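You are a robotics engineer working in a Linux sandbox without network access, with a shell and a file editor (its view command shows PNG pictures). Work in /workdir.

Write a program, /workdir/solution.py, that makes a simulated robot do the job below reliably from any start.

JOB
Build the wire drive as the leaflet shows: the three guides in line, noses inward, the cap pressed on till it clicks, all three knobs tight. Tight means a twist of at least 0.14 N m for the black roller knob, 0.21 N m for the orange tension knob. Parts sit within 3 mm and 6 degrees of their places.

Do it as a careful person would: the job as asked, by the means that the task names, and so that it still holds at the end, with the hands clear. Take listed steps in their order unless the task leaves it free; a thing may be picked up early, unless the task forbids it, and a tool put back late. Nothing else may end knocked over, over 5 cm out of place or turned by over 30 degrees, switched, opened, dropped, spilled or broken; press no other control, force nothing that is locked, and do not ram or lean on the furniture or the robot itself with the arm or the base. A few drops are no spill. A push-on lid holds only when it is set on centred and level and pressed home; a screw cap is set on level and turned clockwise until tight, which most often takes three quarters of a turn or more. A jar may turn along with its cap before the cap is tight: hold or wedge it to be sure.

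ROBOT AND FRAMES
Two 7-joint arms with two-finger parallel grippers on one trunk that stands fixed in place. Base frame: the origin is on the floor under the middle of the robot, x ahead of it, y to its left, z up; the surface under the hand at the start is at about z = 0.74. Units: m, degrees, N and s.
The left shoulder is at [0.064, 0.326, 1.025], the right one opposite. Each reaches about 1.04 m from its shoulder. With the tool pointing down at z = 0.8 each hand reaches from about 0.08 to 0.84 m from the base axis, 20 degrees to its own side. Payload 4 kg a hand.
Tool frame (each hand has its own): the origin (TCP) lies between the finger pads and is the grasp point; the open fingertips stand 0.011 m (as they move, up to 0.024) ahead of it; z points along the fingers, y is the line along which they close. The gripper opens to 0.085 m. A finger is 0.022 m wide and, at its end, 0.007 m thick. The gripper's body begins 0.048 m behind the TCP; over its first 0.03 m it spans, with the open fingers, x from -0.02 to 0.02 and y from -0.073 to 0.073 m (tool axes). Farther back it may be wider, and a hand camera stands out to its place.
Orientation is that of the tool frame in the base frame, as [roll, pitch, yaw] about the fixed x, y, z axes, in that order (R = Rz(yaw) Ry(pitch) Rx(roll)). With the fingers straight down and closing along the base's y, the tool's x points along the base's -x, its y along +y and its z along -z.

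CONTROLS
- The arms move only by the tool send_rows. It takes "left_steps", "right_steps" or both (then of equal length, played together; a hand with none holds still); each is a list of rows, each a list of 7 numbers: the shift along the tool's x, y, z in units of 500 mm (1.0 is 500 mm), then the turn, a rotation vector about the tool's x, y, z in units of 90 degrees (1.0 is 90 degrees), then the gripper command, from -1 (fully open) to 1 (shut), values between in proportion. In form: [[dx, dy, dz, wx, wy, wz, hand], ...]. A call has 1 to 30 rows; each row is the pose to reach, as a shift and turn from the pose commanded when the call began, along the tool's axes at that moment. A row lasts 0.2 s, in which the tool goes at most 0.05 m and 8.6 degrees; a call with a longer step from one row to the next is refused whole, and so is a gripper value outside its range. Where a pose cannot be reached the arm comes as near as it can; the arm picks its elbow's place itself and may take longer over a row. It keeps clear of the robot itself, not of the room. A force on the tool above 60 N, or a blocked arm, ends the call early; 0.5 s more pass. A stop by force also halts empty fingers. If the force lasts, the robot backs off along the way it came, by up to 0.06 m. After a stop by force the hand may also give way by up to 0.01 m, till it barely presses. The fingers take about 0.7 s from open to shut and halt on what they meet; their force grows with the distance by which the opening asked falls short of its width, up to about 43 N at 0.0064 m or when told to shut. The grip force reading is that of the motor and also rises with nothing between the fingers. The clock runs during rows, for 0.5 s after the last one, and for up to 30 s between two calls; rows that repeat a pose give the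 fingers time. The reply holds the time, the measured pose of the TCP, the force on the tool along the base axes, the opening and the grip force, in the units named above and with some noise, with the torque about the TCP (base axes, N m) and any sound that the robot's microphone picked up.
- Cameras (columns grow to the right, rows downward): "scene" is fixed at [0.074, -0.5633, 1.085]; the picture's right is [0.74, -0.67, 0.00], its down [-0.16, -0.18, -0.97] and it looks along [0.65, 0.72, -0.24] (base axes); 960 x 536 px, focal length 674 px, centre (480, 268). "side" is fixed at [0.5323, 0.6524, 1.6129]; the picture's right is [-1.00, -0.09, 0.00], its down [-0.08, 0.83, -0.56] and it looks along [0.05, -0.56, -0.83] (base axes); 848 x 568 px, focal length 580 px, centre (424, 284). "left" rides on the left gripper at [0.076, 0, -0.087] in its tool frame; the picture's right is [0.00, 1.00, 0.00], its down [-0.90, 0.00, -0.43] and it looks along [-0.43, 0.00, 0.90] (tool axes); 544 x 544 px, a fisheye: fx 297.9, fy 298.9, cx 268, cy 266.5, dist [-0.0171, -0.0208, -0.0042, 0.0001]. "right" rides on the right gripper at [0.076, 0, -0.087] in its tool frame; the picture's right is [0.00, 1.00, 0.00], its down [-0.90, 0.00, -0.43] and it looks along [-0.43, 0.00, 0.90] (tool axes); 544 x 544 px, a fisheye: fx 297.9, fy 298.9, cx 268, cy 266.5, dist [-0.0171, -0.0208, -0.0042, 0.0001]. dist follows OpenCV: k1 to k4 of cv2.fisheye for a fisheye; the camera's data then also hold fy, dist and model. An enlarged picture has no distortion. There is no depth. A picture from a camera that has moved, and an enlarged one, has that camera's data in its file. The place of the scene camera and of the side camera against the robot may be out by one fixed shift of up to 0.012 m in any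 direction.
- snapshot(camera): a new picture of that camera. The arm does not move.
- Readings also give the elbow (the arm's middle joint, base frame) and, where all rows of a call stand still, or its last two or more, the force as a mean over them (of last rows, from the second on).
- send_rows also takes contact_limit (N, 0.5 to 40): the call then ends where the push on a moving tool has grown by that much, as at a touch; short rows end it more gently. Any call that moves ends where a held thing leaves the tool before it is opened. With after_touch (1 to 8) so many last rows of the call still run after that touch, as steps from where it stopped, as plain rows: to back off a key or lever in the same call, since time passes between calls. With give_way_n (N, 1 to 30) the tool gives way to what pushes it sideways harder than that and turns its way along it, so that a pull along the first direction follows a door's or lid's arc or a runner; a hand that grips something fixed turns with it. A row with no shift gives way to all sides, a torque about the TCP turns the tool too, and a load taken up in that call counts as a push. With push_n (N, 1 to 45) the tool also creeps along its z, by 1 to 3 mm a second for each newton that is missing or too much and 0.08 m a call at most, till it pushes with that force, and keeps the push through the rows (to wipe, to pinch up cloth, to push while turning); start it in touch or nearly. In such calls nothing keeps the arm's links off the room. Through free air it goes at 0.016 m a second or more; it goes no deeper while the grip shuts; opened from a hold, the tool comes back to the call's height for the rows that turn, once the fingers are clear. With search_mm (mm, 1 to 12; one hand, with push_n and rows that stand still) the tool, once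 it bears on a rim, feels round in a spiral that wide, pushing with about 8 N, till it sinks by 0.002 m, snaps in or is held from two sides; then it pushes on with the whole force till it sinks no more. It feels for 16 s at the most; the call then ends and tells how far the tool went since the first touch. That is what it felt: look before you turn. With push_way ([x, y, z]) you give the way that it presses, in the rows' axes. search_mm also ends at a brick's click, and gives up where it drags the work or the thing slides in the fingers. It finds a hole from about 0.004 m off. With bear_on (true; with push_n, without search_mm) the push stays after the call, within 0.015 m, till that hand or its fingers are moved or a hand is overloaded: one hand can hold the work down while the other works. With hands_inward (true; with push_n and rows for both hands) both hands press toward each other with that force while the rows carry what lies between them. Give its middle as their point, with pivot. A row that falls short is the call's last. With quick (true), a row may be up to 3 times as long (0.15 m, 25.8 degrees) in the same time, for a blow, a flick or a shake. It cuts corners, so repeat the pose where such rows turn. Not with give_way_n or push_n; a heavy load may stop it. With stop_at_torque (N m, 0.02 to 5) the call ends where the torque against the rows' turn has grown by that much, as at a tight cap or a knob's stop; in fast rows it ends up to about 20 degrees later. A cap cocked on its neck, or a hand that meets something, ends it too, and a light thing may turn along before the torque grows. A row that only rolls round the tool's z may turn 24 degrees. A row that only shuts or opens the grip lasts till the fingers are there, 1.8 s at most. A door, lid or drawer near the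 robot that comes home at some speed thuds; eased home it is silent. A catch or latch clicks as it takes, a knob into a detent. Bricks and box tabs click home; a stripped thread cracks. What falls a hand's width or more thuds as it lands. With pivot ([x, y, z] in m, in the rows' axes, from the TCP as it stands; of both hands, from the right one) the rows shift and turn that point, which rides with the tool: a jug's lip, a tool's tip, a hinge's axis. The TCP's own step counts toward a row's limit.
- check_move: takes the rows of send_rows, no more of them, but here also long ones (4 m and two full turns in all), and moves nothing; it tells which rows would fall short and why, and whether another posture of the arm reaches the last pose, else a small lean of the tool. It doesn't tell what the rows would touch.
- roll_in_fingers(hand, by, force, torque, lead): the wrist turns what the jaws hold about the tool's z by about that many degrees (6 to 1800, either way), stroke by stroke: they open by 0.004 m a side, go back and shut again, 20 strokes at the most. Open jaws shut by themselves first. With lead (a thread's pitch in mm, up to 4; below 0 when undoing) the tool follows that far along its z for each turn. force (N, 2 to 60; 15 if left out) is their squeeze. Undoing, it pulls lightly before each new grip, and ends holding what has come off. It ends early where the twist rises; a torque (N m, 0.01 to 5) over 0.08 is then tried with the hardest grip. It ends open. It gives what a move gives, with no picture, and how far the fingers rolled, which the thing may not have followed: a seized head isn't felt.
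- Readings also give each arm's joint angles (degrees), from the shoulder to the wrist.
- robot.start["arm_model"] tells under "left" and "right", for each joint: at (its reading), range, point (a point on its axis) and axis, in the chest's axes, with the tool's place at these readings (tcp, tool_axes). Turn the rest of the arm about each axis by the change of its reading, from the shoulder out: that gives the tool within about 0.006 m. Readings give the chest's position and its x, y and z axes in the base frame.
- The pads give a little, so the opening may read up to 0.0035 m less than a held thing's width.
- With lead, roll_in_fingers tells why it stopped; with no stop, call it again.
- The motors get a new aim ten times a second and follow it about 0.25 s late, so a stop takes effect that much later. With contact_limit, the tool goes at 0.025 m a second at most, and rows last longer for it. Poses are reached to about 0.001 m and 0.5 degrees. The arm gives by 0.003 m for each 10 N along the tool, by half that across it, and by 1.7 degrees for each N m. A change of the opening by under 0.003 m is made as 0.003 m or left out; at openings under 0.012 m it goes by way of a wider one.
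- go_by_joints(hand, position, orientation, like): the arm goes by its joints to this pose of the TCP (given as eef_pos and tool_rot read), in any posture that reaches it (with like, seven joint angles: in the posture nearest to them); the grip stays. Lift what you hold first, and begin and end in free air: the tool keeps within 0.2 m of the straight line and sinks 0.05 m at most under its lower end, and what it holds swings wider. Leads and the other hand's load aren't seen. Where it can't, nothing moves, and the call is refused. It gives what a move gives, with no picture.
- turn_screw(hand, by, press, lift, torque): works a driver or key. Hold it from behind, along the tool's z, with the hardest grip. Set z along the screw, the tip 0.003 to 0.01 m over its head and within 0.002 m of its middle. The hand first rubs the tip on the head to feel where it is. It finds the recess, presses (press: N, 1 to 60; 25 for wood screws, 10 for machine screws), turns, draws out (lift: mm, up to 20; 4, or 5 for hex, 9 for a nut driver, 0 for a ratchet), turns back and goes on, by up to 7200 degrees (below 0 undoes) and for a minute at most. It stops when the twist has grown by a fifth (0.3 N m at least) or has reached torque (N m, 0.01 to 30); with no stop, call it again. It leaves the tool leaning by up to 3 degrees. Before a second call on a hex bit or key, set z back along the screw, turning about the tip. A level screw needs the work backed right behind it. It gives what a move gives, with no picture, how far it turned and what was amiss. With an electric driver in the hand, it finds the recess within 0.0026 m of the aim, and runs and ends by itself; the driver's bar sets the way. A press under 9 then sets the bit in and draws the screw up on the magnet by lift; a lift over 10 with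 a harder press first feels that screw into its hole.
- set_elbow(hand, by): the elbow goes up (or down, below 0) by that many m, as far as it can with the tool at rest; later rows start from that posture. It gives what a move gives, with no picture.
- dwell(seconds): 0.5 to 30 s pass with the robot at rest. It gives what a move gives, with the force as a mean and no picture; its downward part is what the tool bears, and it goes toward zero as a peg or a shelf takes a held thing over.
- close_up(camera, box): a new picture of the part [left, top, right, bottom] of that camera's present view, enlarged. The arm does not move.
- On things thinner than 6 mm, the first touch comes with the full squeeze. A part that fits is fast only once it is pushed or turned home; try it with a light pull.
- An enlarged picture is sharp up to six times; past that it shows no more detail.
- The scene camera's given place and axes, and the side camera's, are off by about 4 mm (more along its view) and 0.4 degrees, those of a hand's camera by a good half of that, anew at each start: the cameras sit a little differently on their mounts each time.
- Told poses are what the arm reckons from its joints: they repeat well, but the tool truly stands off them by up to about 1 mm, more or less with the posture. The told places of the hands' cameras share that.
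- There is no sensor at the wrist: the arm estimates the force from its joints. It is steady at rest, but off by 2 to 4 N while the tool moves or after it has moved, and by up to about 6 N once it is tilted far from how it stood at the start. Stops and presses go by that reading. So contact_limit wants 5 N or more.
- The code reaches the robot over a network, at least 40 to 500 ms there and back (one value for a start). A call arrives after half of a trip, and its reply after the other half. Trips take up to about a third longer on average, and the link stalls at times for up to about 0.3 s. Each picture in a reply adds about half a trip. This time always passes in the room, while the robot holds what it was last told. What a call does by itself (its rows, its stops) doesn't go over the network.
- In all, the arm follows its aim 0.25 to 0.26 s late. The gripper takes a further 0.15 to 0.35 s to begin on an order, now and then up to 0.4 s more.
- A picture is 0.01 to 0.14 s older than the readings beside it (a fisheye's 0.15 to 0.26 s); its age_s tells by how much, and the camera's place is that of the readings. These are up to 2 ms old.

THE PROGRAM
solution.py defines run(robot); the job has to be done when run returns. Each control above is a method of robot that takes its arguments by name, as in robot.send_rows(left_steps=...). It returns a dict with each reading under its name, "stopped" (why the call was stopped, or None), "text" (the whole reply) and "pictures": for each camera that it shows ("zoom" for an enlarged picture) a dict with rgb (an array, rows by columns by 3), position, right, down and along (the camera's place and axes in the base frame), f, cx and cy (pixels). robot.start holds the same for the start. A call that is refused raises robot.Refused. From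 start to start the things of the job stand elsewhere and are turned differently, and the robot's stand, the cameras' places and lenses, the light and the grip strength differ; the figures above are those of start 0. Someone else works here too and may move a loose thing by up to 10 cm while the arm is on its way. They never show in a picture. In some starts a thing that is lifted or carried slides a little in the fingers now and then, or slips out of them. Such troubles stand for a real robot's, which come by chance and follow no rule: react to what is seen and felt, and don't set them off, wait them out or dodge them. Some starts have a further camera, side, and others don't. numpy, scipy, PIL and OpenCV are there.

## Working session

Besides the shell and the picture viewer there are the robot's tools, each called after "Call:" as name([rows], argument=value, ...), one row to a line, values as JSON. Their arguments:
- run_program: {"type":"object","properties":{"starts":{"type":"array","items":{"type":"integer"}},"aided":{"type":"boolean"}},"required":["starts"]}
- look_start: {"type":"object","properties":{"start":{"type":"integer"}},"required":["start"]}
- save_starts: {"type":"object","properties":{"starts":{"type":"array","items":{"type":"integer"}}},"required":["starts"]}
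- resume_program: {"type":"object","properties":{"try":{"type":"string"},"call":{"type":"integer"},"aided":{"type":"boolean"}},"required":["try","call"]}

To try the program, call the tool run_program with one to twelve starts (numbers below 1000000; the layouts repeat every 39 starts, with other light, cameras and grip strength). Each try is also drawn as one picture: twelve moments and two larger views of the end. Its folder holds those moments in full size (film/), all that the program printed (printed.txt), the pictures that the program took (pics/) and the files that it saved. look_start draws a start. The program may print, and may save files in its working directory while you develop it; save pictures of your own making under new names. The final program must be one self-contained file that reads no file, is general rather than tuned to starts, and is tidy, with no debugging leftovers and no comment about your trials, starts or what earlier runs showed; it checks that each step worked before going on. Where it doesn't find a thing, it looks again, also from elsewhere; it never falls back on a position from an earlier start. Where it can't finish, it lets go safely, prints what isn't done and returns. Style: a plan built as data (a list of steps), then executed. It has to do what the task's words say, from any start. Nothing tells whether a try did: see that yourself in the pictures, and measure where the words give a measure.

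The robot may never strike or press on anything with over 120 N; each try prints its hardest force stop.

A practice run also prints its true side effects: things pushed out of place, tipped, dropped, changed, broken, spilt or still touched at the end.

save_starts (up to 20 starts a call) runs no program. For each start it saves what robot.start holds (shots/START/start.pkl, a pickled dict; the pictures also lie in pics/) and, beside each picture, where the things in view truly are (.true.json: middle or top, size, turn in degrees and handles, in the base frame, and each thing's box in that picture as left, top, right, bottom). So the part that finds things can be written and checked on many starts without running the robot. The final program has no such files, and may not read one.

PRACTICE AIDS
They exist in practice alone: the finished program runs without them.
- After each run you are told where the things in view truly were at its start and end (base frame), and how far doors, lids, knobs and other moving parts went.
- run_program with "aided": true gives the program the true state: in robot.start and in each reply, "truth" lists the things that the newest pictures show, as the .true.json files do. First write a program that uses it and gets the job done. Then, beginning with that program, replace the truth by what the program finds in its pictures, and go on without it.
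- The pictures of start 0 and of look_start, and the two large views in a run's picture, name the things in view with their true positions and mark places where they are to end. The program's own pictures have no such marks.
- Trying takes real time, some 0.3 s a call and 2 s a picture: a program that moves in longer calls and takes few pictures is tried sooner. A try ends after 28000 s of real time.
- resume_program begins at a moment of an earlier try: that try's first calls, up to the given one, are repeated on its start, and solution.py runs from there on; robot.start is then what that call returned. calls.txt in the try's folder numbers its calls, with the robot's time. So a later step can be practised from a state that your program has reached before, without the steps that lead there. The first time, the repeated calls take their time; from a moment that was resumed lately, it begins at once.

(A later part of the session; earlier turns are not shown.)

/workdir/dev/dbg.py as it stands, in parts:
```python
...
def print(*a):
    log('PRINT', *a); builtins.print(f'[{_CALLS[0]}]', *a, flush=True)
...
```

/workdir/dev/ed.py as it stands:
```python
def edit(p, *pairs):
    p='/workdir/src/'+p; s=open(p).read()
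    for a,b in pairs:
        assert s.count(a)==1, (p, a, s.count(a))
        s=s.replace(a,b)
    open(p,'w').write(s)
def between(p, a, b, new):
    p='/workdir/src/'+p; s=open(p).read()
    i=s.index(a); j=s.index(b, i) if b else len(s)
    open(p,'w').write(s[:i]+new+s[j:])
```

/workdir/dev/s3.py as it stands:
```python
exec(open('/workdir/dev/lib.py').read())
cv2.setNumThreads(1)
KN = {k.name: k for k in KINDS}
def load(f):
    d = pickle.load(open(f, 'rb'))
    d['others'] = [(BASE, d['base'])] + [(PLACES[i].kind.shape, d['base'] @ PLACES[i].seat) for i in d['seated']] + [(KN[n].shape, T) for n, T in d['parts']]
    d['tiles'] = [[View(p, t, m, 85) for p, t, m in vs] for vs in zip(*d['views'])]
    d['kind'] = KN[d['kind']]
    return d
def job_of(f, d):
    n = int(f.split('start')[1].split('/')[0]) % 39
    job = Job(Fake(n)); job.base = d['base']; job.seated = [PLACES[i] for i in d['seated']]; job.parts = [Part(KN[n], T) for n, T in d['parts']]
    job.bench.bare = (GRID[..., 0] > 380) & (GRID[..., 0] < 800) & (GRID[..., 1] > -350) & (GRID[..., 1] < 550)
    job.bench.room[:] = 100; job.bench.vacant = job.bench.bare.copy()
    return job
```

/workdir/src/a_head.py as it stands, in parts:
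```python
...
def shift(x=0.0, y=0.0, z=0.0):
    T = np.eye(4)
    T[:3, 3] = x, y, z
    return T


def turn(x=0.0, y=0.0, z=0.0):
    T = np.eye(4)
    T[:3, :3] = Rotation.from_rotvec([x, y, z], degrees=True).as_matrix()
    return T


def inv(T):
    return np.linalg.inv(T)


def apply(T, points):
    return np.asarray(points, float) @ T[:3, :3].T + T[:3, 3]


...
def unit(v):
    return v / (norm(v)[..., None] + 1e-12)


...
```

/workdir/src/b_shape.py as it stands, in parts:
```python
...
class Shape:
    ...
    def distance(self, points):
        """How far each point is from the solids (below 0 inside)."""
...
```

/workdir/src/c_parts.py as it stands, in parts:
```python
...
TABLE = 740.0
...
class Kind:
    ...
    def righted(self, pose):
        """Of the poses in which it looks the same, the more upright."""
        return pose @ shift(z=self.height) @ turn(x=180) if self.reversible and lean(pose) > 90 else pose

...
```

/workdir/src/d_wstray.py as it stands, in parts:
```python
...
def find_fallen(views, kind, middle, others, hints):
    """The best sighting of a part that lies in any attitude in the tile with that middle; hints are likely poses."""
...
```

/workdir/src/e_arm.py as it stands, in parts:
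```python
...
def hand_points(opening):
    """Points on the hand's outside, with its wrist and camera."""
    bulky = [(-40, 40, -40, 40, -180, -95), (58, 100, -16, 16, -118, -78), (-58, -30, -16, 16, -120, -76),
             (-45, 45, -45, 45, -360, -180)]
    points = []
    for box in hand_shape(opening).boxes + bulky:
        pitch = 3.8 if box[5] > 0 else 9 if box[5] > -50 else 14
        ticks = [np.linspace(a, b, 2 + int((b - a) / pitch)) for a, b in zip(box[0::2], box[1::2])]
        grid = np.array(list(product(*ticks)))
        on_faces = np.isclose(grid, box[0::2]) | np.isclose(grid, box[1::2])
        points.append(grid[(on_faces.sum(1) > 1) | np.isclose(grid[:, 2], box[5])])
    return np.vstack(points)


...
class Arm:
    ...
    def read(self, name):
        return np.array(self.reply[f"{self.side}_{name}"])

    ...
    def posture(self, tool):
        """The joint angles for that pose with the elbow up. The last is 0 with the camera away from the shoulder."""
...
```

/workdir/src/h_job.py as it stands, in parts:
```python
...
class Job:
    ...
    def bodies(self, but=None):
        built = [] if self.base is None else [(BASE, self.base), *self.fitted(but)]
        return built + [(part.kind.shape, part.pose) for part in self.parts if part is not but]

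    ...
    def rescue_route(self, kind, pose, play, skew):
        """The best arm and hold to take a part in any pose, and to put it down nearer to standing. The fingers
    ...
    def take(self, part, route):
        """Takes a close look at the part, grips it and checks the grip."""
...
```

```bash
cd /workdir && ls runs/029_start205/film; cat runs/029_start205/printed.txt | head -20 | cut -c1-300; python3 - <<'E'
import pickle,numpy as np
np.set_printoptions(precision=1,suppress=True)
d=pickle.load(open('/workdir/runs/029_start205/ex_0302.pkl','rb'))
print(d['base'], np.degrees(np.arctan2(d['base'][1,0],d['base'][0,0])))
for n,T in d['parts']: print(n,T[:3,3])
E
```

```text
00_0s.png
01_50s.png
02_96s.png
03_181s.png
04_320s.png
05_541s.png
06_758s.png
07_1050s.png
08_1338s.png
09_1677s.png
10_1962s.png
11_2372s.png
[311] gather: the left hand was stopped in row 1 (left hand): the force on the tool passed its limit at 60 N (the readings are from after the stop); the commanded pose is now the measured one
[352] gather: the left hand was stopped in row 1 (left hand): the force on the tool passed its limit at 65 N (the readings are from after the stop); the commanded pose is now the measured one
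[525] gather: the fingers did not close on it as they should
[594] gather: the fingers did not close on it as they should
[669] gather: the fingers did not close on it as they should
real 3699 cpu 1129 MB 232
Traceback (most recent call last):
  File "solution.py", line 1982, in run
    _run(_Spy(robot))
    ~~~~^^^^^^^^^^^^^
  File "solution.py", line 2035, in _run
    how(job, kind, tilt)
    ~~~^^^^^^^^^^^^^^^^^
  File "solution.py", line 2017, in _tumble
    job.take(part, route)
    ~~~~~~~~^^^^^^^^^^^^^
[[ -1.   -0.1  -0.  551.4]
 [  0.1  -1.    0.   90.8]
 [ -0.    0.    1.  818.1]
 [  0.    0.    0.    1. ]] 171.5588777730409
black drive gear [530.5 343.7 740. ]
blue inlet guide [531.2 -53.8 740. ]
grooved feed roller [541.7 480.7 740. ]
yellow shaft cap [611.2 235.2 740. ]
white centre guide [615.6 474.7 740. ]
black drive gear [643.  398.7 740. ]
black roller knob [684.6 477.4 740. ]
black roller knob [726.8 344.8 740. ]
brass pinion [767.2 176.  740. ]
brass outlet guide [ 543.3 -123.4  740. ]
geared pressure roller [ 730.2 -155.7  740. ]
red pressure bridge [ 566.5 -273.9  740. ]
geared pressure roller [ 756.1 -310.3  740. ]
orange tension knob [ 460.4 -198.6  740. ]
```

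View /workdir/runs/029_start205/film.png

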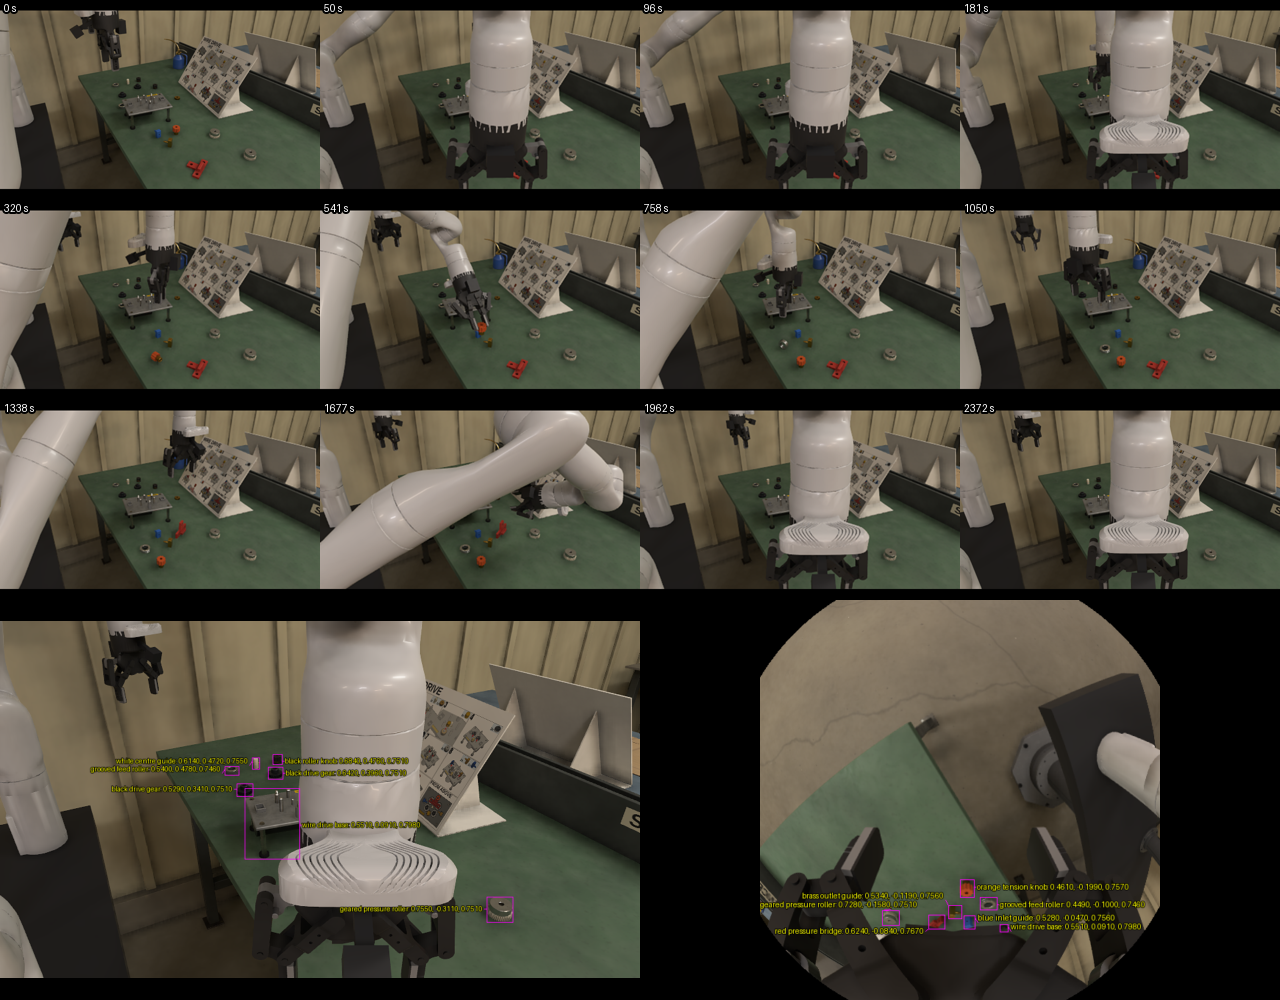

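```bash
cd /workdir && cat > dev/k7.py <<'E'
exec(open('/workdir/dev/s3.py').read())
f='/workdir/runs/029_start205/ex_0302.pkl'; d=load(f); job=job_of(f,d); kind=d['kind']
s=find_fallen(d['tiles'][0],kind,np.array(d['middles'][0]),d['others'],d['hints'])
pose=kind.righted(s.pose)
job.free_spot=lambda r: shift(449,-100,TABLE)
r=job.rescue_route(kind,pose,8,0)
print(r.arm.side,r.cost,r.hold.tilt,r.take[:3,3],r.take[:3,2],r.take[:3,0], r.arm.posture(r.take))
for back in (0,15,30,45):
    pts=apply(r.take@shift(z=-back),hand_points(46))
    dd=[(round(sh.distance(apply(inv(T),pts)).min(),1), T[:2,3].round().tolist(), hand_points(46)[sh.distance(apply(inv(T),pts)).argmin()].round().tolist()) for sh,T in job.bodies()]
    print(back,(r.take@shift(z=-back))[:3,3],sorted(dd)[:2], pts[:,2].min())
E
OMP_NUM_THREADS=1 python3 dev/k7.py
```

```text
left 6.033330909059342 135 [464.9  -79.52 768.51] [-0.62 -0.36 -0.7 ] [-0.61 -0.35  0.71] [ -26.68   72.35    0.     49.72  -36.57   87.78 -134.97]
0 [464.9  -79.52 768.51] [(np.float64(9.0), [543.0, -123.0], [-20.0, -68.0, -36.0]), (np.float64(9.5), [551.0, 91.0], [-20.0, 68.0, -92.0])] 745.5720925651605
15 [474.18 -74.19 779.02] [(np.float64(9.7), [551.0, 91.0], [-20.0, 68.0, -76.0]), (np.float64(18.8), [543.0, -123.0], [-20.0, -68.0, -36.0])] 756.080595306908
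30 [483.46 -68.86 789.53] [(np.float64(9.8), [551.0, 91.0], [-20.0, 68.0, -60.0]), (np.float64(24.4), [531.0, -54.0], [-20.0, -27.0, -17.0])] 766.5890980486554
45 [492.74 -63.53 800.03] [(np.float64(7.5), [551.0, 91.0], [-20.0, 68.0, -100.0]), (np.float64(29.6), [531.0, -54.0], [-20.0, -27.0, -17.0])] 777.0976007904029
```

```bash
cd /workdir && cat > dev/k7.py <<'E'
exec(open('/workdir/dev/s3.py').read())
f='/workdir/runs/029_start205/ex_0302.pkl'; d=load(f); job=job_of(f,d); kind=d['kind']
z=unit(np.array([-0.62,-0.36,-0.7])); x=unit(np.array([-0.61,-0.35,0.71])); y=unit(np.cross(z,x)); x=np.cross(y,z)
T0=shift(464.9,-79.52,768.51); T0[:3,:3]=np.c_[x,y,z]
T0=T0@turn(z=180)
print(job.arms[0].posture(T0))
for back in (0,15,30,45):
    pts=apply(T0@shift(z=-back),hand_points(46))
    dd=[(round(sh.distance(apply(inv(T),pts)).min(),1), T[:2,3].round().tolist(), hand_points(46)[sh.distance(apply(inv(T),pts)).argmin()].round().tolist()) for sh,T in job.bodies()]
    print(back,(T0@shift(z=-back))[:3,3],sorted(dd)[:2], pts[:,2].min())
E
OMP_NUM_THREADS=1 python3 dev/k7.py
```

```text
[-26.59  72.33   0.    49.92 -36.78  87.66  44.84]
0 [464.9  -79.52 768.51] [(np.float64(2.7), [551.0, 91.0], [100.0, -16.0, -118.0]), (np.float64(9.1), [543.0, -123.0], [20.0, 68.0, -36.0])] 745.5152961970235
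15 [474.18 -74.13 778.99] [(np.float64(-4.0), [551.0, 91.0], [100.0, -16.0, -118.0]), (np.float64(18.8), [543.0, -123.0], [20.0, 68.0, -36.0])] 755.9943589877454
30 [483.46 -68.74 789.47] [(np.float64(-10.7), [551.0, 91.0], [100.0, -16.0, -118.0]), (np.float64(24.2), [531.0, -54.0], [20.0, 27.0, -17.0])] 766.4734217784674
45 [492.74 -63.35 799.95] [(np.float64(-11.4), [551.0, 91.0], [100.0, -16.0, -105.0]), (np.float64(29.4), [531.0, -54.0], [20.0, 27.0, -17.0])] 776.9524845691892
```

```bash
cd /workdir && cat > /tmp/e.py <<'E'
exec(open('/workdir/dev/ed.py').read())
edit('e_arm.py',
('''    """Points on the hand's outside, with its wrist and camera."""
    bulky = [(-40, 40, -40, 40, -180, -95), (58, 100, -16, 16, -118, -78), (-58, -30, -16, 16, -120, -76),
             (-45, 45, -45, 45, -360, -180)]
''','''    """Points on the hand's outside, with its wrist and camera and the room that it needs to back off."""
    bulky = [(-40, 40, -40, 40, -180, -95), (58, 100, -16, 16, -163, -78), (-58, -30, -16, 16, -165, -76),
             (-19.5, 19.5, -68, 68, -145, -100), (-45, 45, -45, 45, -360, -180)]
'''))
E
python3 /tmp/e.py && ./build.sh dev/dbg.py && OMP_NUM_THREADS=1 python3 dev/k7.py && cp -r src src_v8
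```

```text
[-26.59  72.33   0.    49.92 -36.78  87.66  44.84]
0 [464.9  -79.52 768.51] [(np.float64(-11.9), [551.0, 91.0], [100.0, -16.0, -151.0]), (np.float64(9.1), [543.0, -123.0], [20.0, 68.0, -36.0])] 745.5152961970235
15 [474.18 -74.13 778.99] [(np.float64(-10.8), [551.0, 91.0], [100.0, -16.0, -139.0]), (np.float64(18.8), [543.0, -123.0], [20.0, 68.0, -36.0])] 755.9943589877454
30 [483.46 -68.74 789.47] [(np.float64(-9.1), [551.0, 91.0], [100.0, -16.0, -114.0]), (np.float64(24.2), [531.0, -54.0], [20.0, 27.0, -17.0])] 766.4734217784674
45 [492.74 -63.35 799.95] [(np.float64(-10.3), [551.0, 91.0], [100.0, -16.0, -102.0]), (np.float64(29.4), [531.0, -54.0], [20.0, 27.0, -17.0])] 776.9524845691892
```

Call:
run_program(starts=[234,236,237,238,240,241,243,245,247,249,251,253], aided=true)

```text
start 234: the program ran to its end; ended at 1844 s after 1207 calls; force stops 0; side effects: none; picture: runs/030_start234/film.png
truly, at the start (base frame, m): wire drive base middle [0.666, -0.014, 0.798], turned -94.0 degrees; brass pinion middle [0.51, 0.032, 0.745], turned -146.0 degrees; white centre guide middle [0.775, 0.318, 0.755], turned 168.0 degrees; black drive gear middle [0.541, 0.387, 0.751], turned 64.0 degrees; grooved feed roller middle [0.693, 0.195, 0.746], turned -167.0 degrees; geared pressure roller middle [0.526, -0.102, 0.751], turned 46.0 degrees; black drive gear middle [0.795, 0.183, 0.751], turned 169.0 degrees; grooved feed roller middle [0.893, 0.296, 0.746], turned 134.0 degrees; geared pressure roller middle [0.84, -0.114, 0.751], turned -112.0 degrees; blue inlet guide middle [0.501, 0.085, 0.756], turned 29.0 degrees; brass outlet guide middle [0.452, 0.14, 0.756], turned 155.0 degrees; red pressure bridge middle [0.603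, 0.158, 0.75], turned 50.0 degrees; yellow shaft cap middle [0.728, 0.335, 0.748], turned -28.0 degrees; black roller knob middle [0.558, 0.271, 0.751], turned 37.0 degrees; black roller knob middle [0.695, 0.464, 0.751], turned 161.0 degrees; orange tension knob middle [0.522, -0.233, 0.757], turned -10.0 degrees
truly, at the end (base frame, m): wire drive base middle [0.667, -0.014, 0.798], turned -95.0 degrees; brass pinion middle [0.629, -0.011, 0.823], turned -146.0 degrees; white centre guide middle [0.664, -0.014, 0.833], turned 87.0 degrees; black drive gear middle [0.647, 0.017, 0.829], turned 32.0 degrees; grooved feed roller middle [0.647, 0.017, 0.834], turned -152.0 degrees; geared pressure roller middle [0.526, -0.102, 0.751], turned 46.0 degrees; black drive gear middle [0.642, -0.042, 0.829], turned 122.0 degrees; grooved feed roller middle [0.981, 0.302, 0.746], turned 144.0 degrees; geared pressure roller middle [0.84, -0.114, 0.751], turned -112.0 degrees; blue inlet guide middle [0.501, 0.085, 0.756], turned 29.0 degrees; brass outlet guide middle [0.452, 0.14, 0.756], turned 155.0 degrees; red pressure bridge middle [0.603, 0.158, 0.75], turned 50.0 degrees; yellow shaft cap middle [0.629, -0.012, 0.837], turned -63.0 degrees; black roller knob middle [0.558, 0.271, 0.751], turned 37.0 degrees; black roller knob middle [0.695, 0.464, 0.751], turned 161.0 degrees; orange tension knob middle [0.522, -0.233, 0.757], turned -10.0 degrees
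[276] seat the grooved feed roller: the fingers did not close on it as they should
[371] seat the grooved feed roller: the fingers did not close on it as they should
[451] seat the grooved feed roller: the fingers did not close on it as they should
[524] seat the grooved feed roller: the fingers did not close on it as they should
[622] seat the grooved feed roller: the fingers did not close on it as they should
[708] seat the grooved feed roller: the fingers did not close on it as they should
[782] seat the grooved feed roller: the right hand does not get to its pose
[866] seat the grooved feed roller: the fingers did not close on it as they should
[939] seat the grooved feed roller: the fingers did not close on it as they should
[1022] seat the grooved feed roller: the fingers did not close on it as they should
[1105] seat the grooved feed roller: the fingers did not close on it as they should
[1199] seat the grooved feed roller: the fingers did not close on it as they should
[1199] Stopped: seat the grooved feed roller has failed too often.
[1207] Not done: seat the grooved feed roller, seat the black roller knob, screw the black roller knob, seat the black roller knob, screw the black roller knob, seat the geared pressure roller, seat the geared pressure roller, seat the blue inlet guide, seat the brass outlet guide, seat the red pressure bridge, seat the orange tension knob, screw the orange tension knob.
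real 2157 cpu 917 MB 243

start 236: the program ran to its end; ended at 1398 s after 675 calls; force stops 0; side effects: none; picture: runs/030_start236/film.png
truly, at the start (base frame, m): wire drive base middle [0.594, 0.091, 0.798], turned 77.0 degrees; brass pinion middle [0.571, 0.241, 0.745], turned 169.0 degrees; white centre guide middle [0.416, 0.127, 0.755], turned 93.0 degrees; black drive gear middle [0.419, 0.493, 0.751], turned 57.0 degrees; grooved feed roller middle [0.454, 0.408, 0.746], turned -130.0 degrees; geared pressure roller middle [0.605, -0.259, 0.751], turned -75.0 degrees; black drive gear middle [0.545, 0.399, 0.751], turned 53.0 degrees; grooved feed roller middle [0.748, 0.181, 0.746], turned 101.0 degrees; geared pressure roller middle [0.608, -0.074, 0.751], turned 143.0 degrees; blue inlet guide middle [0.603, -0.187, 0.756], turned -68.0 degrees; brass outlet guide middle [0.808, -0.189, 0.756], turned -28.0 degrees; red pressure bridge middle [0.424, 0.047, 0.75], turned -20.0 degrees; yellow shaft cap middle [0.416, 0.266, 0.748], turned -135.0 degrees; black roller knob middle [0.5, 0.479, 0.751], turned 80.0 degrees; black roller knob middle [0.718, 0.529, 0.751], turned 170.0 degrees; orange tension knob middle [0.71, -0.106, 0.757], turned -153.0 degrees
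truly, at the end (base frame, m): wire drive base middle [0.593, 0.092, 0.798], turned 77.0 degrees; brass pinion middle [0.631, 0.083, 0.823], turned 154.0 degrees; white centre guide middle [0.596, 0.091, 0.833], turned 76.0 degrees; black drive gear middle [0.622, 0.115, 0.829], turned 14.0 degrees; grooved feed roller middle [0.623, 0.115, 0.834], turned 157.0 degrees; geared pressure roller middle [0.583, 0.125, 0.829], turned 32.0 degrees; black drive gear middle [0.608, 0.057, 0.829], turned 23.0 degrees; grooved feed roller middle [0.609, 0.057, 0.834], turned 128.0 degrees; geared pressure roller middle [0.569, 0.067, 0.829], turned -112.0 degrees; blue inlet guide middle [0.581, 0.03, 0.834], turned 76.0 degrees; brass outlet guide middle [0.61, 0.152, 0.834], turned -104.0 degrees; red pressure bridge middle [0.56, 0.099, 0.851], turned 76.0 degrees; yellow shaft cap middle [0.631, 0.083, 0.837], turned -159.0 degrees; black roller knob middle [0.608, 0.057, 0.852], turned -149.0 degrees; black roller knob middle [0.622, 0.116, 0.852], turned -105.0 degrees; orange tension knob middle [0.545, 0.103, 0.866], turned -117.0 degrees
[675] The wire drive is built.
real 1266 cpu 98 MB 196

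start 237: the program ran to its end; ended at 1605 s after 773 calls; force stops 0; side effects: none; picture: runs/030_start237/film.png
truly, at the start (base frame, m): wire drive base middle [0.526, 0.08, 0.798], turned -28.0 degrees; brass pinion middle [0.712, 0.167, 0.745], turned 113.0 degrees; white centre guide middle [0.708, 0.311, 0.755], turned -71.0 degrees; black drive gear middle [0.529, 0.552, 0.751], turned 27.0 degrees; grooved feed roller middle [0.626, 0.308, 0.746], turned -117.0 degrees; geared pressure roller middle [0.687, -0.011, 0.751], turned -48.0 degrees; black drive gear middle [0.561, 0.237, 0.751], turned 93.0 degrees; grooved feed roller middle [0.692, 0.433, 0.746], turned -12.0 degrees; geared pressure roller middle [0.522, -0.337, 0.751], turned 176.0 degrees; blue inlet guide middle [0.363, -0.203, 0.756], turned 98.0 degrees; brass outlet guide middle [0.544, -0.199, 0.756], turned -123.0 degrees; red pressure bridge middle [0.494, -0.115, 0.75], turned -166.0 degrees; yellow shaft cap middle [0.719, 0.101, 0.748], turned 173.0 degrees; black roller knob middle [0.478, 0.428, 0.751], turned 21.0 degrees; black roller knob middle [0.42, 0.268, 0.751], turned 28.0 degrees; orange tension knob middle [0.401, -0.075, 0.757], turned 67.0 degrees
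truly, at the end (base frame, m): wire drive base middle [0.526, 0.08, 0.798], turned -28.0 degrees; brass pinion middle [0.508, 0.046, 0.823], turned 125.0 degrees; white centre guide middle [0.525, 0.077, 0.833], turned -26.0 degrees; black drive gear middle [0.489, 0.074, 0.829], turned 61.0 degrees; grooved feed roller middle [0.489, 0.074, 0.834], turned -145.0 degrees; geared pressure roller middle [0.56, 0.081, 0.829], turned -55.0 degrees; black drive gear middle [0.542, 0.046, 0.829], turned -37.0 degrees; grooved feed roller middle [0.542, 0.046, 0.834], turned -91.0 degrees; geared pressure roller middle [0.507, 0.109, 0.829], turned 152.0 degrees; blue inlet guide middle [0.47, 0.107, 0.834], turned -29.0 degrees; brass outlet guide middle [0.58, 0.048, 0.834], turned 152.0 degrees; red pressure bridge middle [0.542, 0.109, 0.851], turned -29.0 degrees; yellow shaft cap middle [0.508, 0.046, 0.836], turned 155.0 degrees; black roller knob middle [0.489, 0.074, 0.852], turned 51.0 degrees; black roller knob middle [0.542, 0.046, 0.852], turned -163.0 degrees; orange tension knob middle [0.549, 0.123, 0.866], turned 48.0 degrees
[199] seat the black drive gear: the left hand was stopped in row 6 (left hand): the held thing left the tool; the commanded pose is now the measured one
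[230] seat the black drive gear: the left hand was stopped in row 4 (left hand): the held thing left the tool; the commanded pose is now the measured one
[280] seat the black drive gear: it is not where it was
[515] seat the geared pressure roller: the right hand was stopped in row 4 (right hand): the held thing left the tool; the commanded pose is now the measured one
[632] seat the brass outlet guide: the right hand was stopped in row 6 (right hand): the held thing left the tool; the commanded pose is now the measured one
[773] The wire drive is built.
real 1400 cpu 175 MB 197

start 238: the program ran to its end; ended at 1675 s after 697 calls; force stops 0; side effects: none; picture: runs/030_start238/film.png
truly, at the start (base frame, m): wire drive base middle [0.648, -0.066, 0.798], turned -177.0 degrees; brass pinion middle [0.428, -0.046, 0.745], turned 59.0 degrees; white centre guide middle [0.418, 0.219, 0.755], turned -138.0 degrees; black drive gear middle [0.696, 0.218, 0.751], turned -144.0 degrees; grooved feed roller middle [0.518, 0.26, 0.746], turned -75.0 degrees; geared pressure roller middle [0.419, -0.314, 0.751], turned -141.0 degrees; black drive gear middle [0.549, 0.378, 0.751], turned 28.0 degrees; grooved feed roller middle [0.613, 0.165, 0.746], turned -85.0 degrees; geared pressure roller middle [0.505, -0.119, 0.751], turned 93.0 degrees; blue inlet guide middle [0.655, -0.285, 0.756], turned 28.0 degrees; brass outlet guide middle [0.53, -0.214, 0.756], turned 33.0 degrees; red pressure bridge middle [0.526, -0.356, 0.75], turned 64.0 degrees; yellow shaft cap middle [0.385, 0.367, 0.748], turned -152.0 degrees; black roller knob middle [0.447, 0.288, 0.751], turned -147.0 degrees; black roller knob middle [0.71, 0.353, 0.751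], turned 101.0 degrees; orange tension knob middle [0.588, -0.203, 0.757], turned 92.0 degrees
truly, at the end (base frame, m): wire drive base middle [0.648, -0.066, 0.798], turned -177.0 degrees; brass pinion middle [0.646, -0.027, 0.823], turned 80.0 degrees; white centre guide middle [0.648, -0.063, 0.833], turned 180.0 degrees; black drive gear middle [0.677, -0.042, 0.829], turned -168.0 degrees; grooved feed roller middle [0.617, -0.045, 0.834], turned -113.0 degrees; geared pressure roller middle [0.619, -0.085, 0.829], turned -150.0 degrees; black drive gear middle [0.617, -0.045, 0.829], turned 3.0 degrees; grooved feed roller middle [0.677, -0.041, 0.834], turned -103.0 degrees; geared pressure roller middle [0.679, -0.082, 0.829], turned 30.0 degrees; blue inlet guide middle [0.711, -0.06, 0.834], turned -177.0 degrees; brass outlet guide middle [0.585, -0.067, 0.834], turned 2.0 degrees; red pressure bridge middle [0.649, -0.1, 0.851], turned -177.0 degrees; yellow shaft cap middle [0.646, -0.027, 0.836], turned 169.0 degrees; black roller knob middle [0.677, -0.042, 0.852], turned 4.0 degrees; black roller knob middle [0.617, -0.045, 0.852], turned 139.0 degrees; orange tension knob middle [0.65, -0.115, 0.866], turned -121.0 degrees
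[582] seat the red pressure bridge: the fingers did not close on it as they should
[697] The wire drive is built.
real 1389 cpu 133 MB 197

start 240: the program ran to its end; ended at 1469 s after 630 calls; force stops 0; side effects: none; picture: runs/030_start240/film.png
truly, at the start (base frame, m): wire drive base middle [0.645, 0.135, 0.798], turned 13.0 degrees; brass pinion middle [0.433, 0.382, 0.745], turned 2.0 degrees; white centre guide middle [0.688, 0.532, 0.755], turned 43.0 degrees; black drive gear middle [0.677, 0.428, 0.751], turned -125.0 degrees; grooved feed roller middle [0.516, 0.47, 0.746], turned -134.0 degrees; geared pressure roller middle [0.39, 0.049, 0.751], turned -95.0 degrees; black drive gear middle [0.455, 0.276, 0.751], turned -106.0 degrees; grooved feed roller middle [0.742, 0.603, 0.746], turned 81.0 degrees; geared pressure roller middle [0.547, -0.157, 0.751], turned -165.0 degrees; blue inlet guide middle [0.465, -0.089, 0.756], turned 64.0 degrees; brass outlet guide middle [0.529, -0.236, 0.756], turned 113.0 degrees; red pressure bridge middle [0.385, 0.175, 0.75], turned 4.0 degrees; yellow shaft cap middle [0.563, 0.336, 0.748], turned 95.0 degrees; black roller knob middle [0.636, 0.362, 0.751], turned -168.0 degrees; black roller knob middle [0.637, 0.271, 0.751], turned -138.0 degrees; orange tension knob middle [0.392, -0.09, 0.757], turned 158.0 degrees
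truly, at the end (base frame, m): wire drive base middle [0.645, 0.135, 0.798], turned 13.0 degrees; brass pinion middle [0.654, 0.097, 0.823], turned -12.0 degrees; white centre guide middle [0.646, 0.132, 0.833], turned 15.0 degrees; black drive gear middle [0.621, 0.106, 0.829], turned -158.0 degrees; grooved feed roller middle [0.62, 0.106, 0.834], turned 180.0 degrees; geared pressure roller middle [0.671, 0.158, 0.829], turned -150.0 degrees; black drive gear middle [0.68, 0.119, 0.829], turned -113.0 degrees; grooved feed roller middle [0.68, 0.119, 0.834], turned 53.0 degrees; geared pressure roller middle [0.612, 0.145, 0.829], turned -140.0 degrees; blue inlet guide middle [0.585, 0.118, 0.834], turned 13.0 degrees; brass outlet guide middle [0.707, 0.146, 0.834], turned -167.0 degrees; red pressure bridge middle [0.637, 0.167, 0.851], turned 13.0 degrees; yellow shaft cap middle [0.654, 0.097, 0.837], turned 77.0 degrees; black roller knob middle [0.621, 0.106, 0.852], turned -122.0 degrees; black roller knob middle [0.679, 0.119, 0.852], turned 16.0 degrees; orange tension knob middle [0.634, 0.183, 0.866], turned -118.0 degrees
[245] seat the grooved feed roller: the left hand was stopped in row 6 (left hand): the held thing left the tool; the commanded pose is now the measured one
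[630] The wire drive is built.
real 1315 cpu 109 MB 192

start 241: the program ran to its end; ended at 1440 s after 701 calls; force stops 0; side effects: none; picture: runs/030_start241/film.png
truly, at the start (base frame, m): wire drive base middle [0.453, -0.026, 0.798], turned -128.0 degrees; brass pinion middle [0.343, 0.426, 0.745], turned -109.0 degrees; white centre guide middle [0.374, 0.235, 0.755], turned 34.0 degrees; black drive gear middle [0.434, 0.151, 0.751], turned 98.0 degrees; grooved feed roller middle [0.657, 0.143, 0.746], turned 115.0 degrees; geared pressure roller middle [0.395, -0.402, 0.751], turned -78.0 degrees; black drive gear middle [0.419, 0.323, 0.751], turned -8.0 degrees; grooved feed roller middle [0.665, 0.033, 0.746], turned 84.0 degrees; geared pressure roller middle [0.651, -0.038, 0.751], turned -22.0 degrees; blue inlet guide middle [0.31, -0.248, 0.756], turned -178.0 degrees; brass outlet guide middle [0.424, -0.31, 0.756], turned -117.0 degrees; red pressure bridge middle [0.527, -0.375, 0.75], turned 146.0 degrees; yellow shaft cap middle [0.701, 0.24, 0.748], turned 160.0 degrees; black roller knob middle [0.536, 0.339, 0.751], turned 29.0 degrees; black roller knob middle [0.601, 0.33, 0.751], turned -158.0 degrees; orange tension knob middle [0.639, -0.245, 0.757], turned -110.0 degrees
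truly, at the end (base frame, m): wire drive base middle [0.453, -0.026, 0.798], turned -128.0 degrees; brass pinion middle [0.423, -0.002, 0.823], turned -179.0 degrees; white centre guide middle [0.451, -0.024, 0.833], turned 53.0 degrees; black drive gear middle [0.453, 0.011, 0.829], turned 86.0 degrees; grooved feed roller middle [0.416, -0.036, 0.834], turned 47.0 degrees; geared pressure roller middle [0.449, -0.06, 0.829], turned 35.0 degrees; black drive gear middle [0.417, -0.035, 0.829], turned -118.0 degrees; grooved feed roller middle [0.453, 0.011, 0.834], turned 66.0 degrees; geared pressure roller middle [0.485, -0.013, 0.829], turned 35.0 degrees; blue inlet guide middle [0.489, 0.025, 0.834], turned -128.0 degrees; brass outlet guide middle [0.412, -0.074, 0.834], turned 52.0 degrees; red pressure bridge middle [0.48, -0.047, 0.851], turned -127.0 degrees; yellow shaft cap middle [0.422, -0.002, 0.837], turned 122.0 degrees; black roller knob middle [0.417, -0.036, 0.852], turned 149.0 degrees; black roller knob middle [0.453, 0.012, 0.852], turned 142.0 degrees; orange tension knob middle [0.492, -0.056, 0.866], turned -41.0 degrees
[289] seat the grooved feed roller: the left hand was stopped in row 4 (left hand): the held thing left the tool; the commanded pose is now the measured one
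[525] seat the blue inlet guide: it has slid in the fingers
[701] The wire drive is built.
real 1283 cpu 127 MB 190

start 243: the program ran to its end; ended at 1529 s after 701 calls; force stops 0; side effects: none; picture: runs/030_start243/film.png
truly, at the start (base frame, m): wire drive base middle [0.628, -0.112, 0.798], turned -85.0 degrees; brass pinion middle [0.627, 0.249, 0.745], turned 174.0 degrees; white centre guide middle [0.579, 0.367, 0.755], turned 28.0 degrees; black drive gear middle [0.639, 0.076, 0.751], turned -85.0 degrees; grooved feed roller middle [0.508, 0.443, 0.746], turned -140.0 degrees; geared pressure roller middle [0.534, 0.04, 0.751], turned -28.0 degrees; black drive gear middle [0.745, 0.527, 0.751], turned -45.0 degrees; grooved feed roller middle [0.517, 0.298, 0.746], turned -80.0 degrees; geared pressure roller middle [0.477, -0.339, 0.751], turned -81.0 degrees; blue inlet guide middle [0.781, -0.194, 0.756], turned 84.0 degrees; brass outlet guide middle [0.547, -0.312, 0.756], turned 30.0 degrees; red pressure bridge middle [0.455, 0.205, 0.75], turned -24.0 degrees; yellow shaft cap middle [0.476, 0.086, 0.748], turned 30.0 degrees; black roller knob middle [0.595, 0.171, 0.751], turned 97.0 degrees; black roller knob middle [0.464, 0.373, 0.751], turned 136.0 degrees; orange tension knob middle [0.635, -0.269, 0.757], turned 46.0 degrees
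truly, at the end (base frame, m): wire drive base middle [0.628, -0.112, 0.798], turned -85.0 degrees; brass pinion middle [0.59, -0.115, 0.823], turned 108.0 degrees; white centre guide middle [0.626, -0.112, 0.833], turned 93.0 degrees; black drive gear middle [0.604, -0.084, 0.829], turned -103.0 degrees; grooved feed roller middle [0.604, -0.084, 0.834], turned 5.0 degrees; geared pressure roller middle [0.644, -0.08, 0.829], turned 5.0 degrees; black drive gear middle [0.608, -0.144, 0.829], turned -67.0 degrees; grooved feed roller middle [0.609, -0.144, 0.834], turned -55.0 degrees; geared pressure roller middle [0.649, -0.14, 0.829], turned -77.0 degrees; blue inlet guide middle [0.62, -0.05, 0.834], turned -85.0 degrees; brass outlet guide middle [0.631, -0.174, 0.834], turned 95.0 degrees; red pressure bridge middle [0.662, -0.109, 0.851], turned -85.0 degrees; yellow shaft cap middle [0.59, -0.115, 0.837], turned 5.0 degrees; black roller knob middle [0.603, -0.084, 0.852], turned -130.0 degrees; black roller knob middle [0.609, -0.144, 0.852], turned -130.0 degrees; orange tension knob middle [0.678, -0.107, 0.866], turned -146.0 degrees
[104] seat the brass pinion: the fingers did not close on it as they should
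[701] The wire drive is built.
real 1301 cpu 101 MB 192

start 245: the program ran to its end; ended at 1416 s after 648 calls; force stops 0; side effects: none; picture: runs/030_start245/film.png
truly, at the start (base frame, m): wire drive base middle [0.593, 0.047, 0.798], turned -81.0 degrees; brass pinion middle [0.443, 0.025, 0.745], turned -93.0 degrees; white centre guide middle [0.608, 0.5, 0.755], turned 133.0 degrees; black drive gear middle [0.471, -0.037, 0.751], turned -2.0 degrees; grooved feed roller middle [0.464, 0.279, 0.746], turned -4.0 degrees; geared pressure roller middle [0.743, -0.305, 0.751], turned 104.0 degrees; black drive gear middle [0.683, 0.519, 0.751], turned 137.0 degrees; grooved feed roller middle [0.527, 0.338, 0.746], turned -89.0 degrees; geared pressure roller middle [0.439, -0.125, 0.751], turned 78.0 degrees; blue inlet guide middle [0.636, -0.302, 0.756], turned 62.0 degrees; brass outlet guide middle [0.703, -0.063, 0.756], turned 86.0 degrees; red pressure bridge middle [0.64, -0.162, 0.75], turned -104.0 degrees; yellow shaft cap middle [0.575, 0.379, 0.748], turned -79.0 degrees; black roller knob middle [0.464, 0.206, 0.751], turned -28.0 degrees; black roller knob middle [0.698, 0.303, 0.751], turned 89.0 degrees; orange tension knob middle [0.457, -0.327, 0.757], turned -138.0 degrees
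truly, at the end (base frame, m): wire drive base middle [0.593, 0.047, 0.798], turned -81.0 degrees; brass pinion middle [0.555, 0.041, 0.823], turned -56.0 degrees; white centre guide middle [0.59, 0.046, 0.833], turned 97.0 degrees; black drive gear middle [0.575, 0.014, 0.829], turned 44.0 degrees; grooved feed roller middle [0.575, 0.014, 0.834], turned -65.0 degrees; geared pressure roller middle [0.615, 0.02, 0.829], turned 99.0 degrees; black drive gear middle [0.566, 0.073, 0.829], turned 90.0 degrees; grooved feed roller middle [0.567, 0.073, 0.834], turned -90.0 degrees; geared pressure roller middle [0.606, 0.079, 0.829], turned 35.0 degrees; blue inlet guide middle [0.581, 0.109, 0.834], turned -82.0 degrees; brass outlet guide middle [0.6, -0.015, 0.834], turned 98.0 degrees; red pressure bridge middle [0.627, 0.052, 0.851], turned -82.0 degrees; yellow shaft cap middle [0.555, 0.041, 0.836], turned -110.0 degrees; black roller knob middle [0.575, 0.014, 0.852], turned -37.0 degrees; black roller knob middle [0.566, 0.073, 0.852], turned -126.0 degrees; orange tension knob middle [0.642, 0.055, 0.866], turned -102.0 degrees
[411] seat the geared pressure roller: it is not where it was
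[648] The wire drive is built.
real 1313 cpu 116 MB 193

start 247: the program ran to its end; ended at 1686 s after 843 calls; force stops 0; side effects: none; picture: runs/030_start247/film.png
truly, at the start (base frame, m): wire drive base middle [0.677, -0.164, 0.798], turned 85.0 degrees; brass pinion middle [0.664, 0.328, 0.745], turned 161.0 degrees; white centre guide middle [0.628, -0.03, 0.755], turned -140.0 degrees; black drive gear middle [0.632, 0.495, 0.751], turned 67.0 degrees; grooved feed roller middle [0.782, 0.19, 0.746], turned 139.0 degrees; geared pressure roller middle [0.788, -0.16, 0.751], turned 90.0 degrees; black drive gear middle [0.741, 0.42, 0.751], turned 110.0 degrees; grooved feed roller middle [0.713, 0.121, 0.746], turned 80.0 degrees; geared pressure roller middle [0.608, -0.387, 0.751], turned -114.0 degrees; blue inlet guide middle [0.71, 0.015, 0.756], turned -162.0 degrees; brass outlet guide middle [0.494, 0.159, 0.756], turned -28.0 degrees; red pressure bridge middle [0.509, 0.024, 0.75], turned 140.0 degrees; yellow shaft cap middle [0.678, 0.394, 0.748], turned -141.0 degrees; black roller knob middle [0.538, 0.108, 0.751], turned 25.0 degrees; black roller knob middle [0.731, 0.272, 0.751], turned 88.0 degrees; orange tension knob middle [0.518, -0.081, 0.757], turned 97.0 degrees
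truly, at the end (base frame, m): wire drive base middle [0.677, -0.164, 0.798], turned 85.0 degrees; brass pinion middle [0.715, -0.167, 0.823], turned -133.0 degrees; white centre guide middle [0.679, -0.163, 0.833], turned -94.0 degrees; black drive gear middle [0.696, -0.196, 0.829], turned -76.0 degrees; grooved feed roller middle [0.701, -0.136, 0.834], turned 77.0 degrees; geared pressure roller middle [0.662, -0.133, 0.829], turned 86.0 degrees; black drive gear middle [0.701, -0.136, 0.829], turned 32.0 degrees; grooved feed roller middle [0.696, -0.196, 0.834], turned 53.0 degrees; geared pressure roller middle [0.657, -0.192, 0.829], turned -59.0 degrees; blue inlet guide middle [0.674, -0.226, 0.834], turned 85.0 degrees; brass outlet guide middle [0.684, -0.102, 0.834], turned -94.0 degrees; red pressure bridge middle [0.642, -0.161, 0.851], turned 85.0 degrees; yellow shaft cap middle [0.715, -0.167, 0.836], turned 143.0 degrees; black roller knob middle [0.697, -0.195, 0.852], turned -137.0 degrees; black roller knob middle [0.701, -0.135, 0.852], turned -132.0 degrees; orange tension knob middle [0.627, -0.16, 0.866], turned -78.0 degrees
[378] seat the grooved feed roller: the fingers did not close on it as they should
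[843] The wire drive is built.
real 1442 cpu 139 MB 211

start 249: the program ran to its end; ended at 1860 s after 868 calls; force stops 0; side effects: none; picture: runs/030_start249/film.png
truly, at the start (base frame, m): wire drive base middle [0.529, -0.006, 0.798], turned -89.0 degrees; brass pinion middle [0.68, 0.09, 0.745], turned 89.0 degrees; white centre guide middle [0.334, 0.348, 0.755], turned 51.0 degrees; black drive gear middle [0.523, 0.148, 0.751], turned 97.0 degrees; grooved feed roller middle [0.634, 0.195, 0.746], turned 44.0 degrees; geared pressure roller middle [0.673, -0.315, 0.751], turned -28.0 degrees; black drive gear middle [0.366, -0.047, 0.751], turned -7.0 degrees; grooved feed roller middle [0.404, 0.291, 0.746], turned -112.0 degrees; geared pressure roller middle [0.568, -0.198, 0.751], turned -112.0 degrees; blue inlet guide middle [0.337, -0.148, 0.756], turned -165.0 degrees; brass outlet guide middle [0.394, 0.016, 0.756], turned -79.0 degrees; red pressure bridge middle [0.674, 0.011, 0.75], turned 82.0 degrees; yellow shaft cap middle [0.374, -0.099, 0.748], turned -103.0 degrees; black roller knob middle [0.628, 0.296, 0.751], turned 127.0 degrees; black roller knob middle [0.528, 0.227, 0.751], turned 12.0 degrees; orange tension knob middle [0.704, -0.251, 0.757], turned 121.0 degrees
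truly, at the end (base frame, m): wire drive base middle [0.529, -0.006, 0.798], turned -89.0 degrees; brass pinion middle [0.491, -0.006, 0.823], turned 104.0 degrees; white centre guide middle [0.527, -0.006, 0.833], turned 90.0 degrees; black drive gear middle [0.506, 0.024, 0.829], turned 82.0 degrees; grooved feed roller middle [0.506, 0.024, 0.834], turned 45.0 degrees; geared pressure roller middle [0.547, -0.035, 0.829], turned -8.0 degrees; black drive gear middle [0.507, -0.036, 0.829], turned 10.0 degrees; grooved feed roller middle [0.507, -0.036, 0.834], turned 179.0 degrees; geared pressure roller middle [0.546, 0.025, 0.829], turned -25.0 degrees; blue inlet guide middle [0.525, 0.057, 0.834], turned -88.0 degrees; brass outlet guide middle [0.528, -0.068, 0.834], turned 92.0 degrees; red pressure bridge middle [0.564, -0.004, 0.851], turned -89.0 degrees; yellow shaft cap middle [0.49, -0.007, 0.837], turned -91.0 degrees; black roller knob middle [0.506, 0.024, 0.852], turned -88.0 degrees; black roller knob middle [0.507, -0.036, 0.852], turned 145.0 degrees; orange tension knob middle [0.579, -0.004, 0.866], turned 176.0 degrees
[135] seat the white centre guide: the left hand was stopped in row 2 (left hand): the held thing left the tool; the commanded pose is now the measured one
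[644] seat the blue inlet guide: the left hand was stopped in row 7 (left hand): the held thing left the tool; the commanded pose is now the measured one
[684] seat the blue inlet guide: it has slid in the fingers
[868] The wire drive is built.
real 1873 cpu 443 MB 241

start 251: the program ran to its end; ended at 1429 s after 631 calls; force stops 0; side effects: none; picture: runs/030_start251/film.png
truly, at the start (base frame, m): wire drive base middle [0.665, 0.033, 0.798], turned -179.0 degrees; brass pinion middle [0.434, -0.056, 0.745], turned -1.0 degrees; white centre guide middle [0.847, 0.299, 0.755], turned 50.0 degrees; black drive gear middle [0.589, 0.552, 0.751], turned 123.0 degrees; grooved feed roller middle [0.529, 0.407, 0.746], turned 83.0 degrees; geared pressure roller middle [0.676, -0.114, 0.751], turned 104.0 degrees; black drive gear middle [0.455, 0.426, 0.751], turned 105.0 degrees; grooved feed roller middle [0.724, 0.369, 0.746], turned 165.0 degrees; geared pressure roller middle [0.705, -0.266, 0.751], turned 60.0 degrees; blue inlet guide middle [0.639, 0.173, 0.756], turned -33.0 degrees; brass outlet guide middle [0.454, 0.007, 0.756], turned 104.0 degrees; red pressure bridge middle [0.548, -0.159, 0.75], turned -17.0 degrees; yellow shaft cap middle [0.609, 0.417, 0.748], turned -108.0 degrees; black roller knob middle [0.5, 0.194, 0.751], turned 148.0 degrees; black roller knob middle [0.693, 0.208, 0.751], turned 21.0 degrees; orange tension knob middle [0.486, -0.045, 0.757], turned 95.0 degrees
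truly, at the end (base frame, m): wire drive base middle [0.665, 0.033, 0.798], turned -179.0 degrees; brass pinion middle [0.665, 0.071, 0.823], turned 26.0 degrees; white centre guide middle [0.665, 0.036, 0.833], turned -3.0 degrees; black drive gear middle [0.695, 0.056, 0.829], turned 91.0 degrees; grooved feed roller middle [0.695, 0.055, 0.834], turned 73.0 degrees; geared pressure roller middle [0.696, 0.016, 0.829], turned 72.0 degrees; black drive gear middle [0.635, 0.055, 0.829], turned 73.0 degrees; grooved feed roller middle [0.635, 0.055, 0.834], turned 95.0 degrees; geared pressure roller middle [0.635, 0.015, 0.829], turned 46.0 degrees; blue inlet guide middle [0.728, 0.036, 0.834], turned -179.0 degrees; brass outlet guide middle [0.602, 0.035, 0.834], turned 1.0 degrees; red pressure bridge middle [0.665, -0.001, 0.851], turned -180.0 degrees; yellow shaft cap middle [0.664, 0.071, 0.837], turned -136.0 degrees; black roller knob middle [0.695, 0.056, 0.852], turned -132.0 degrees; black roller knob middle [0.635, 0.055, 0.852], turned 135.0 degrees; orange tension knob middle [0.665, -0.017, 0.866], turned 13.0 degrees
[631] The wire drive is built.
real 1296 cpu 107 MB 193

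start 253: the program ran to its end; ended at 1781 s after 930 calls; force stops 0; side effects: none; picture: runs/030_start253/film.png
truly, at the start (base frame, m): wire drive base middle [0.624, 0.187, 0.798], turned -9.0 degrees; brass pinion middle [0.599, 0.341, 0.745], turned -89.0 degrees; white centre guide middle [0.785, 0.238, 0.755], turned 56.0 degrees; black drive gear middle [0.474, 0.268, 0.751], turned 121.0 degrees; grooved feed roller middle [0.715, 0.567, 0.746], turned -57.0 degrees; geared pressure roller middle [0.412, -0.111, 0.751], turned 96.0 degrees; black drive gear middle [0.539, 0.381, 0.751], turned -24.0 degrees; grooved feed roller middle [0.675, 0.36, 0.746], turned -116.0 degrees; geared pressure roller middle [0.607, 0.056, 0.751], turned -52.0 degrees; blue inlet guide middle [0.595, -0.296, 0.756], turned -124.0 degrees; brass outlet guide middle [0.729, -0.184, 0.756], turned -132.0 degrees; red pressure bridge middle [0.537, -0.066, 0.75], turned 56.0 degrees; yellow shaft cap middle [0.472, 0.068, 0.748], turned -173.0 degrees; black roller knob middle [0.509, 0.453, 0.751], turned -7.0 degrees; black roller knob middle [0.651, 0.542, 0.751], turned 83.0 degrees; orange tension knob middle [0.497, -0.366, 0.757], turned -119.0 degrees
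truly, at the end (base frame, m): wire drive base middle [0.624, 0.187, 0.798], turned -10.0 degrees; brass pinion middle [0.617, 0.149, 0.823], turned -74.0 degrees; white centre guide middle [0.624, 0.185, 0.833], turned -10.0 degrees; black drive gear middle [0.65, 0.16, 0.829], turned 125.0 degrees; grooved feed roller middle [0.59, 0.171, 0.834], turned -66.0 degrees; geared pressure roller middle [0.656, 0.2, 0.829], turned -168.0 degrees; black drive gear middle [0.59, 0.17, 0.829], turned -36.0 degrees; grooved feed roller middle [0.65, 0.16, 0.834], turned -175.0 degrees; geared pressure roller middle [0.597, 0.209, 0.829], turned -37.0 degrees; blue inlet guide middle [0.562, 0.195, 0.834], turned -10.0 degrees; brass outlet guide middle [0.685, 0.174, 0.834], turned 171.0 degrees; red pressure bridge middle [0.629, 0.221, 0.85], turned -10.0 degrees; yellow shaft cap middle [0.617, 0.149, 0.837], turned -152.0 degrees; black roller knob middle [0.649, 0.16, 0.852], turned 79.0 degrees; black roller knob middle [0.59, 0.17, 0.852], turned 127.0 degrees; orange tension knob middle [0.207, 0.04, 0.06], turned 28.0 degrees
[564] seat the red pressure bridge: the left hand was stopped in row 6 (left hand): the held thing left the tool; the commanded pose is now the measured one
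[648] seat the orange tension knob: the left hand was stopped in row 6 (left hand): the held thing left the tool; the commanded pose is now the measured one
[683] seat the orange tension knob: the right hand was stopped in row 5 (right hand): the held thing left the tool; the commanded pose is now the measured one
[926] Stopped: the orange tension knob is not to be seen.
[930] Not done: seat the orange tension knob, screw the orange tension knob.
real 1563 cpu 282 MB 244
```

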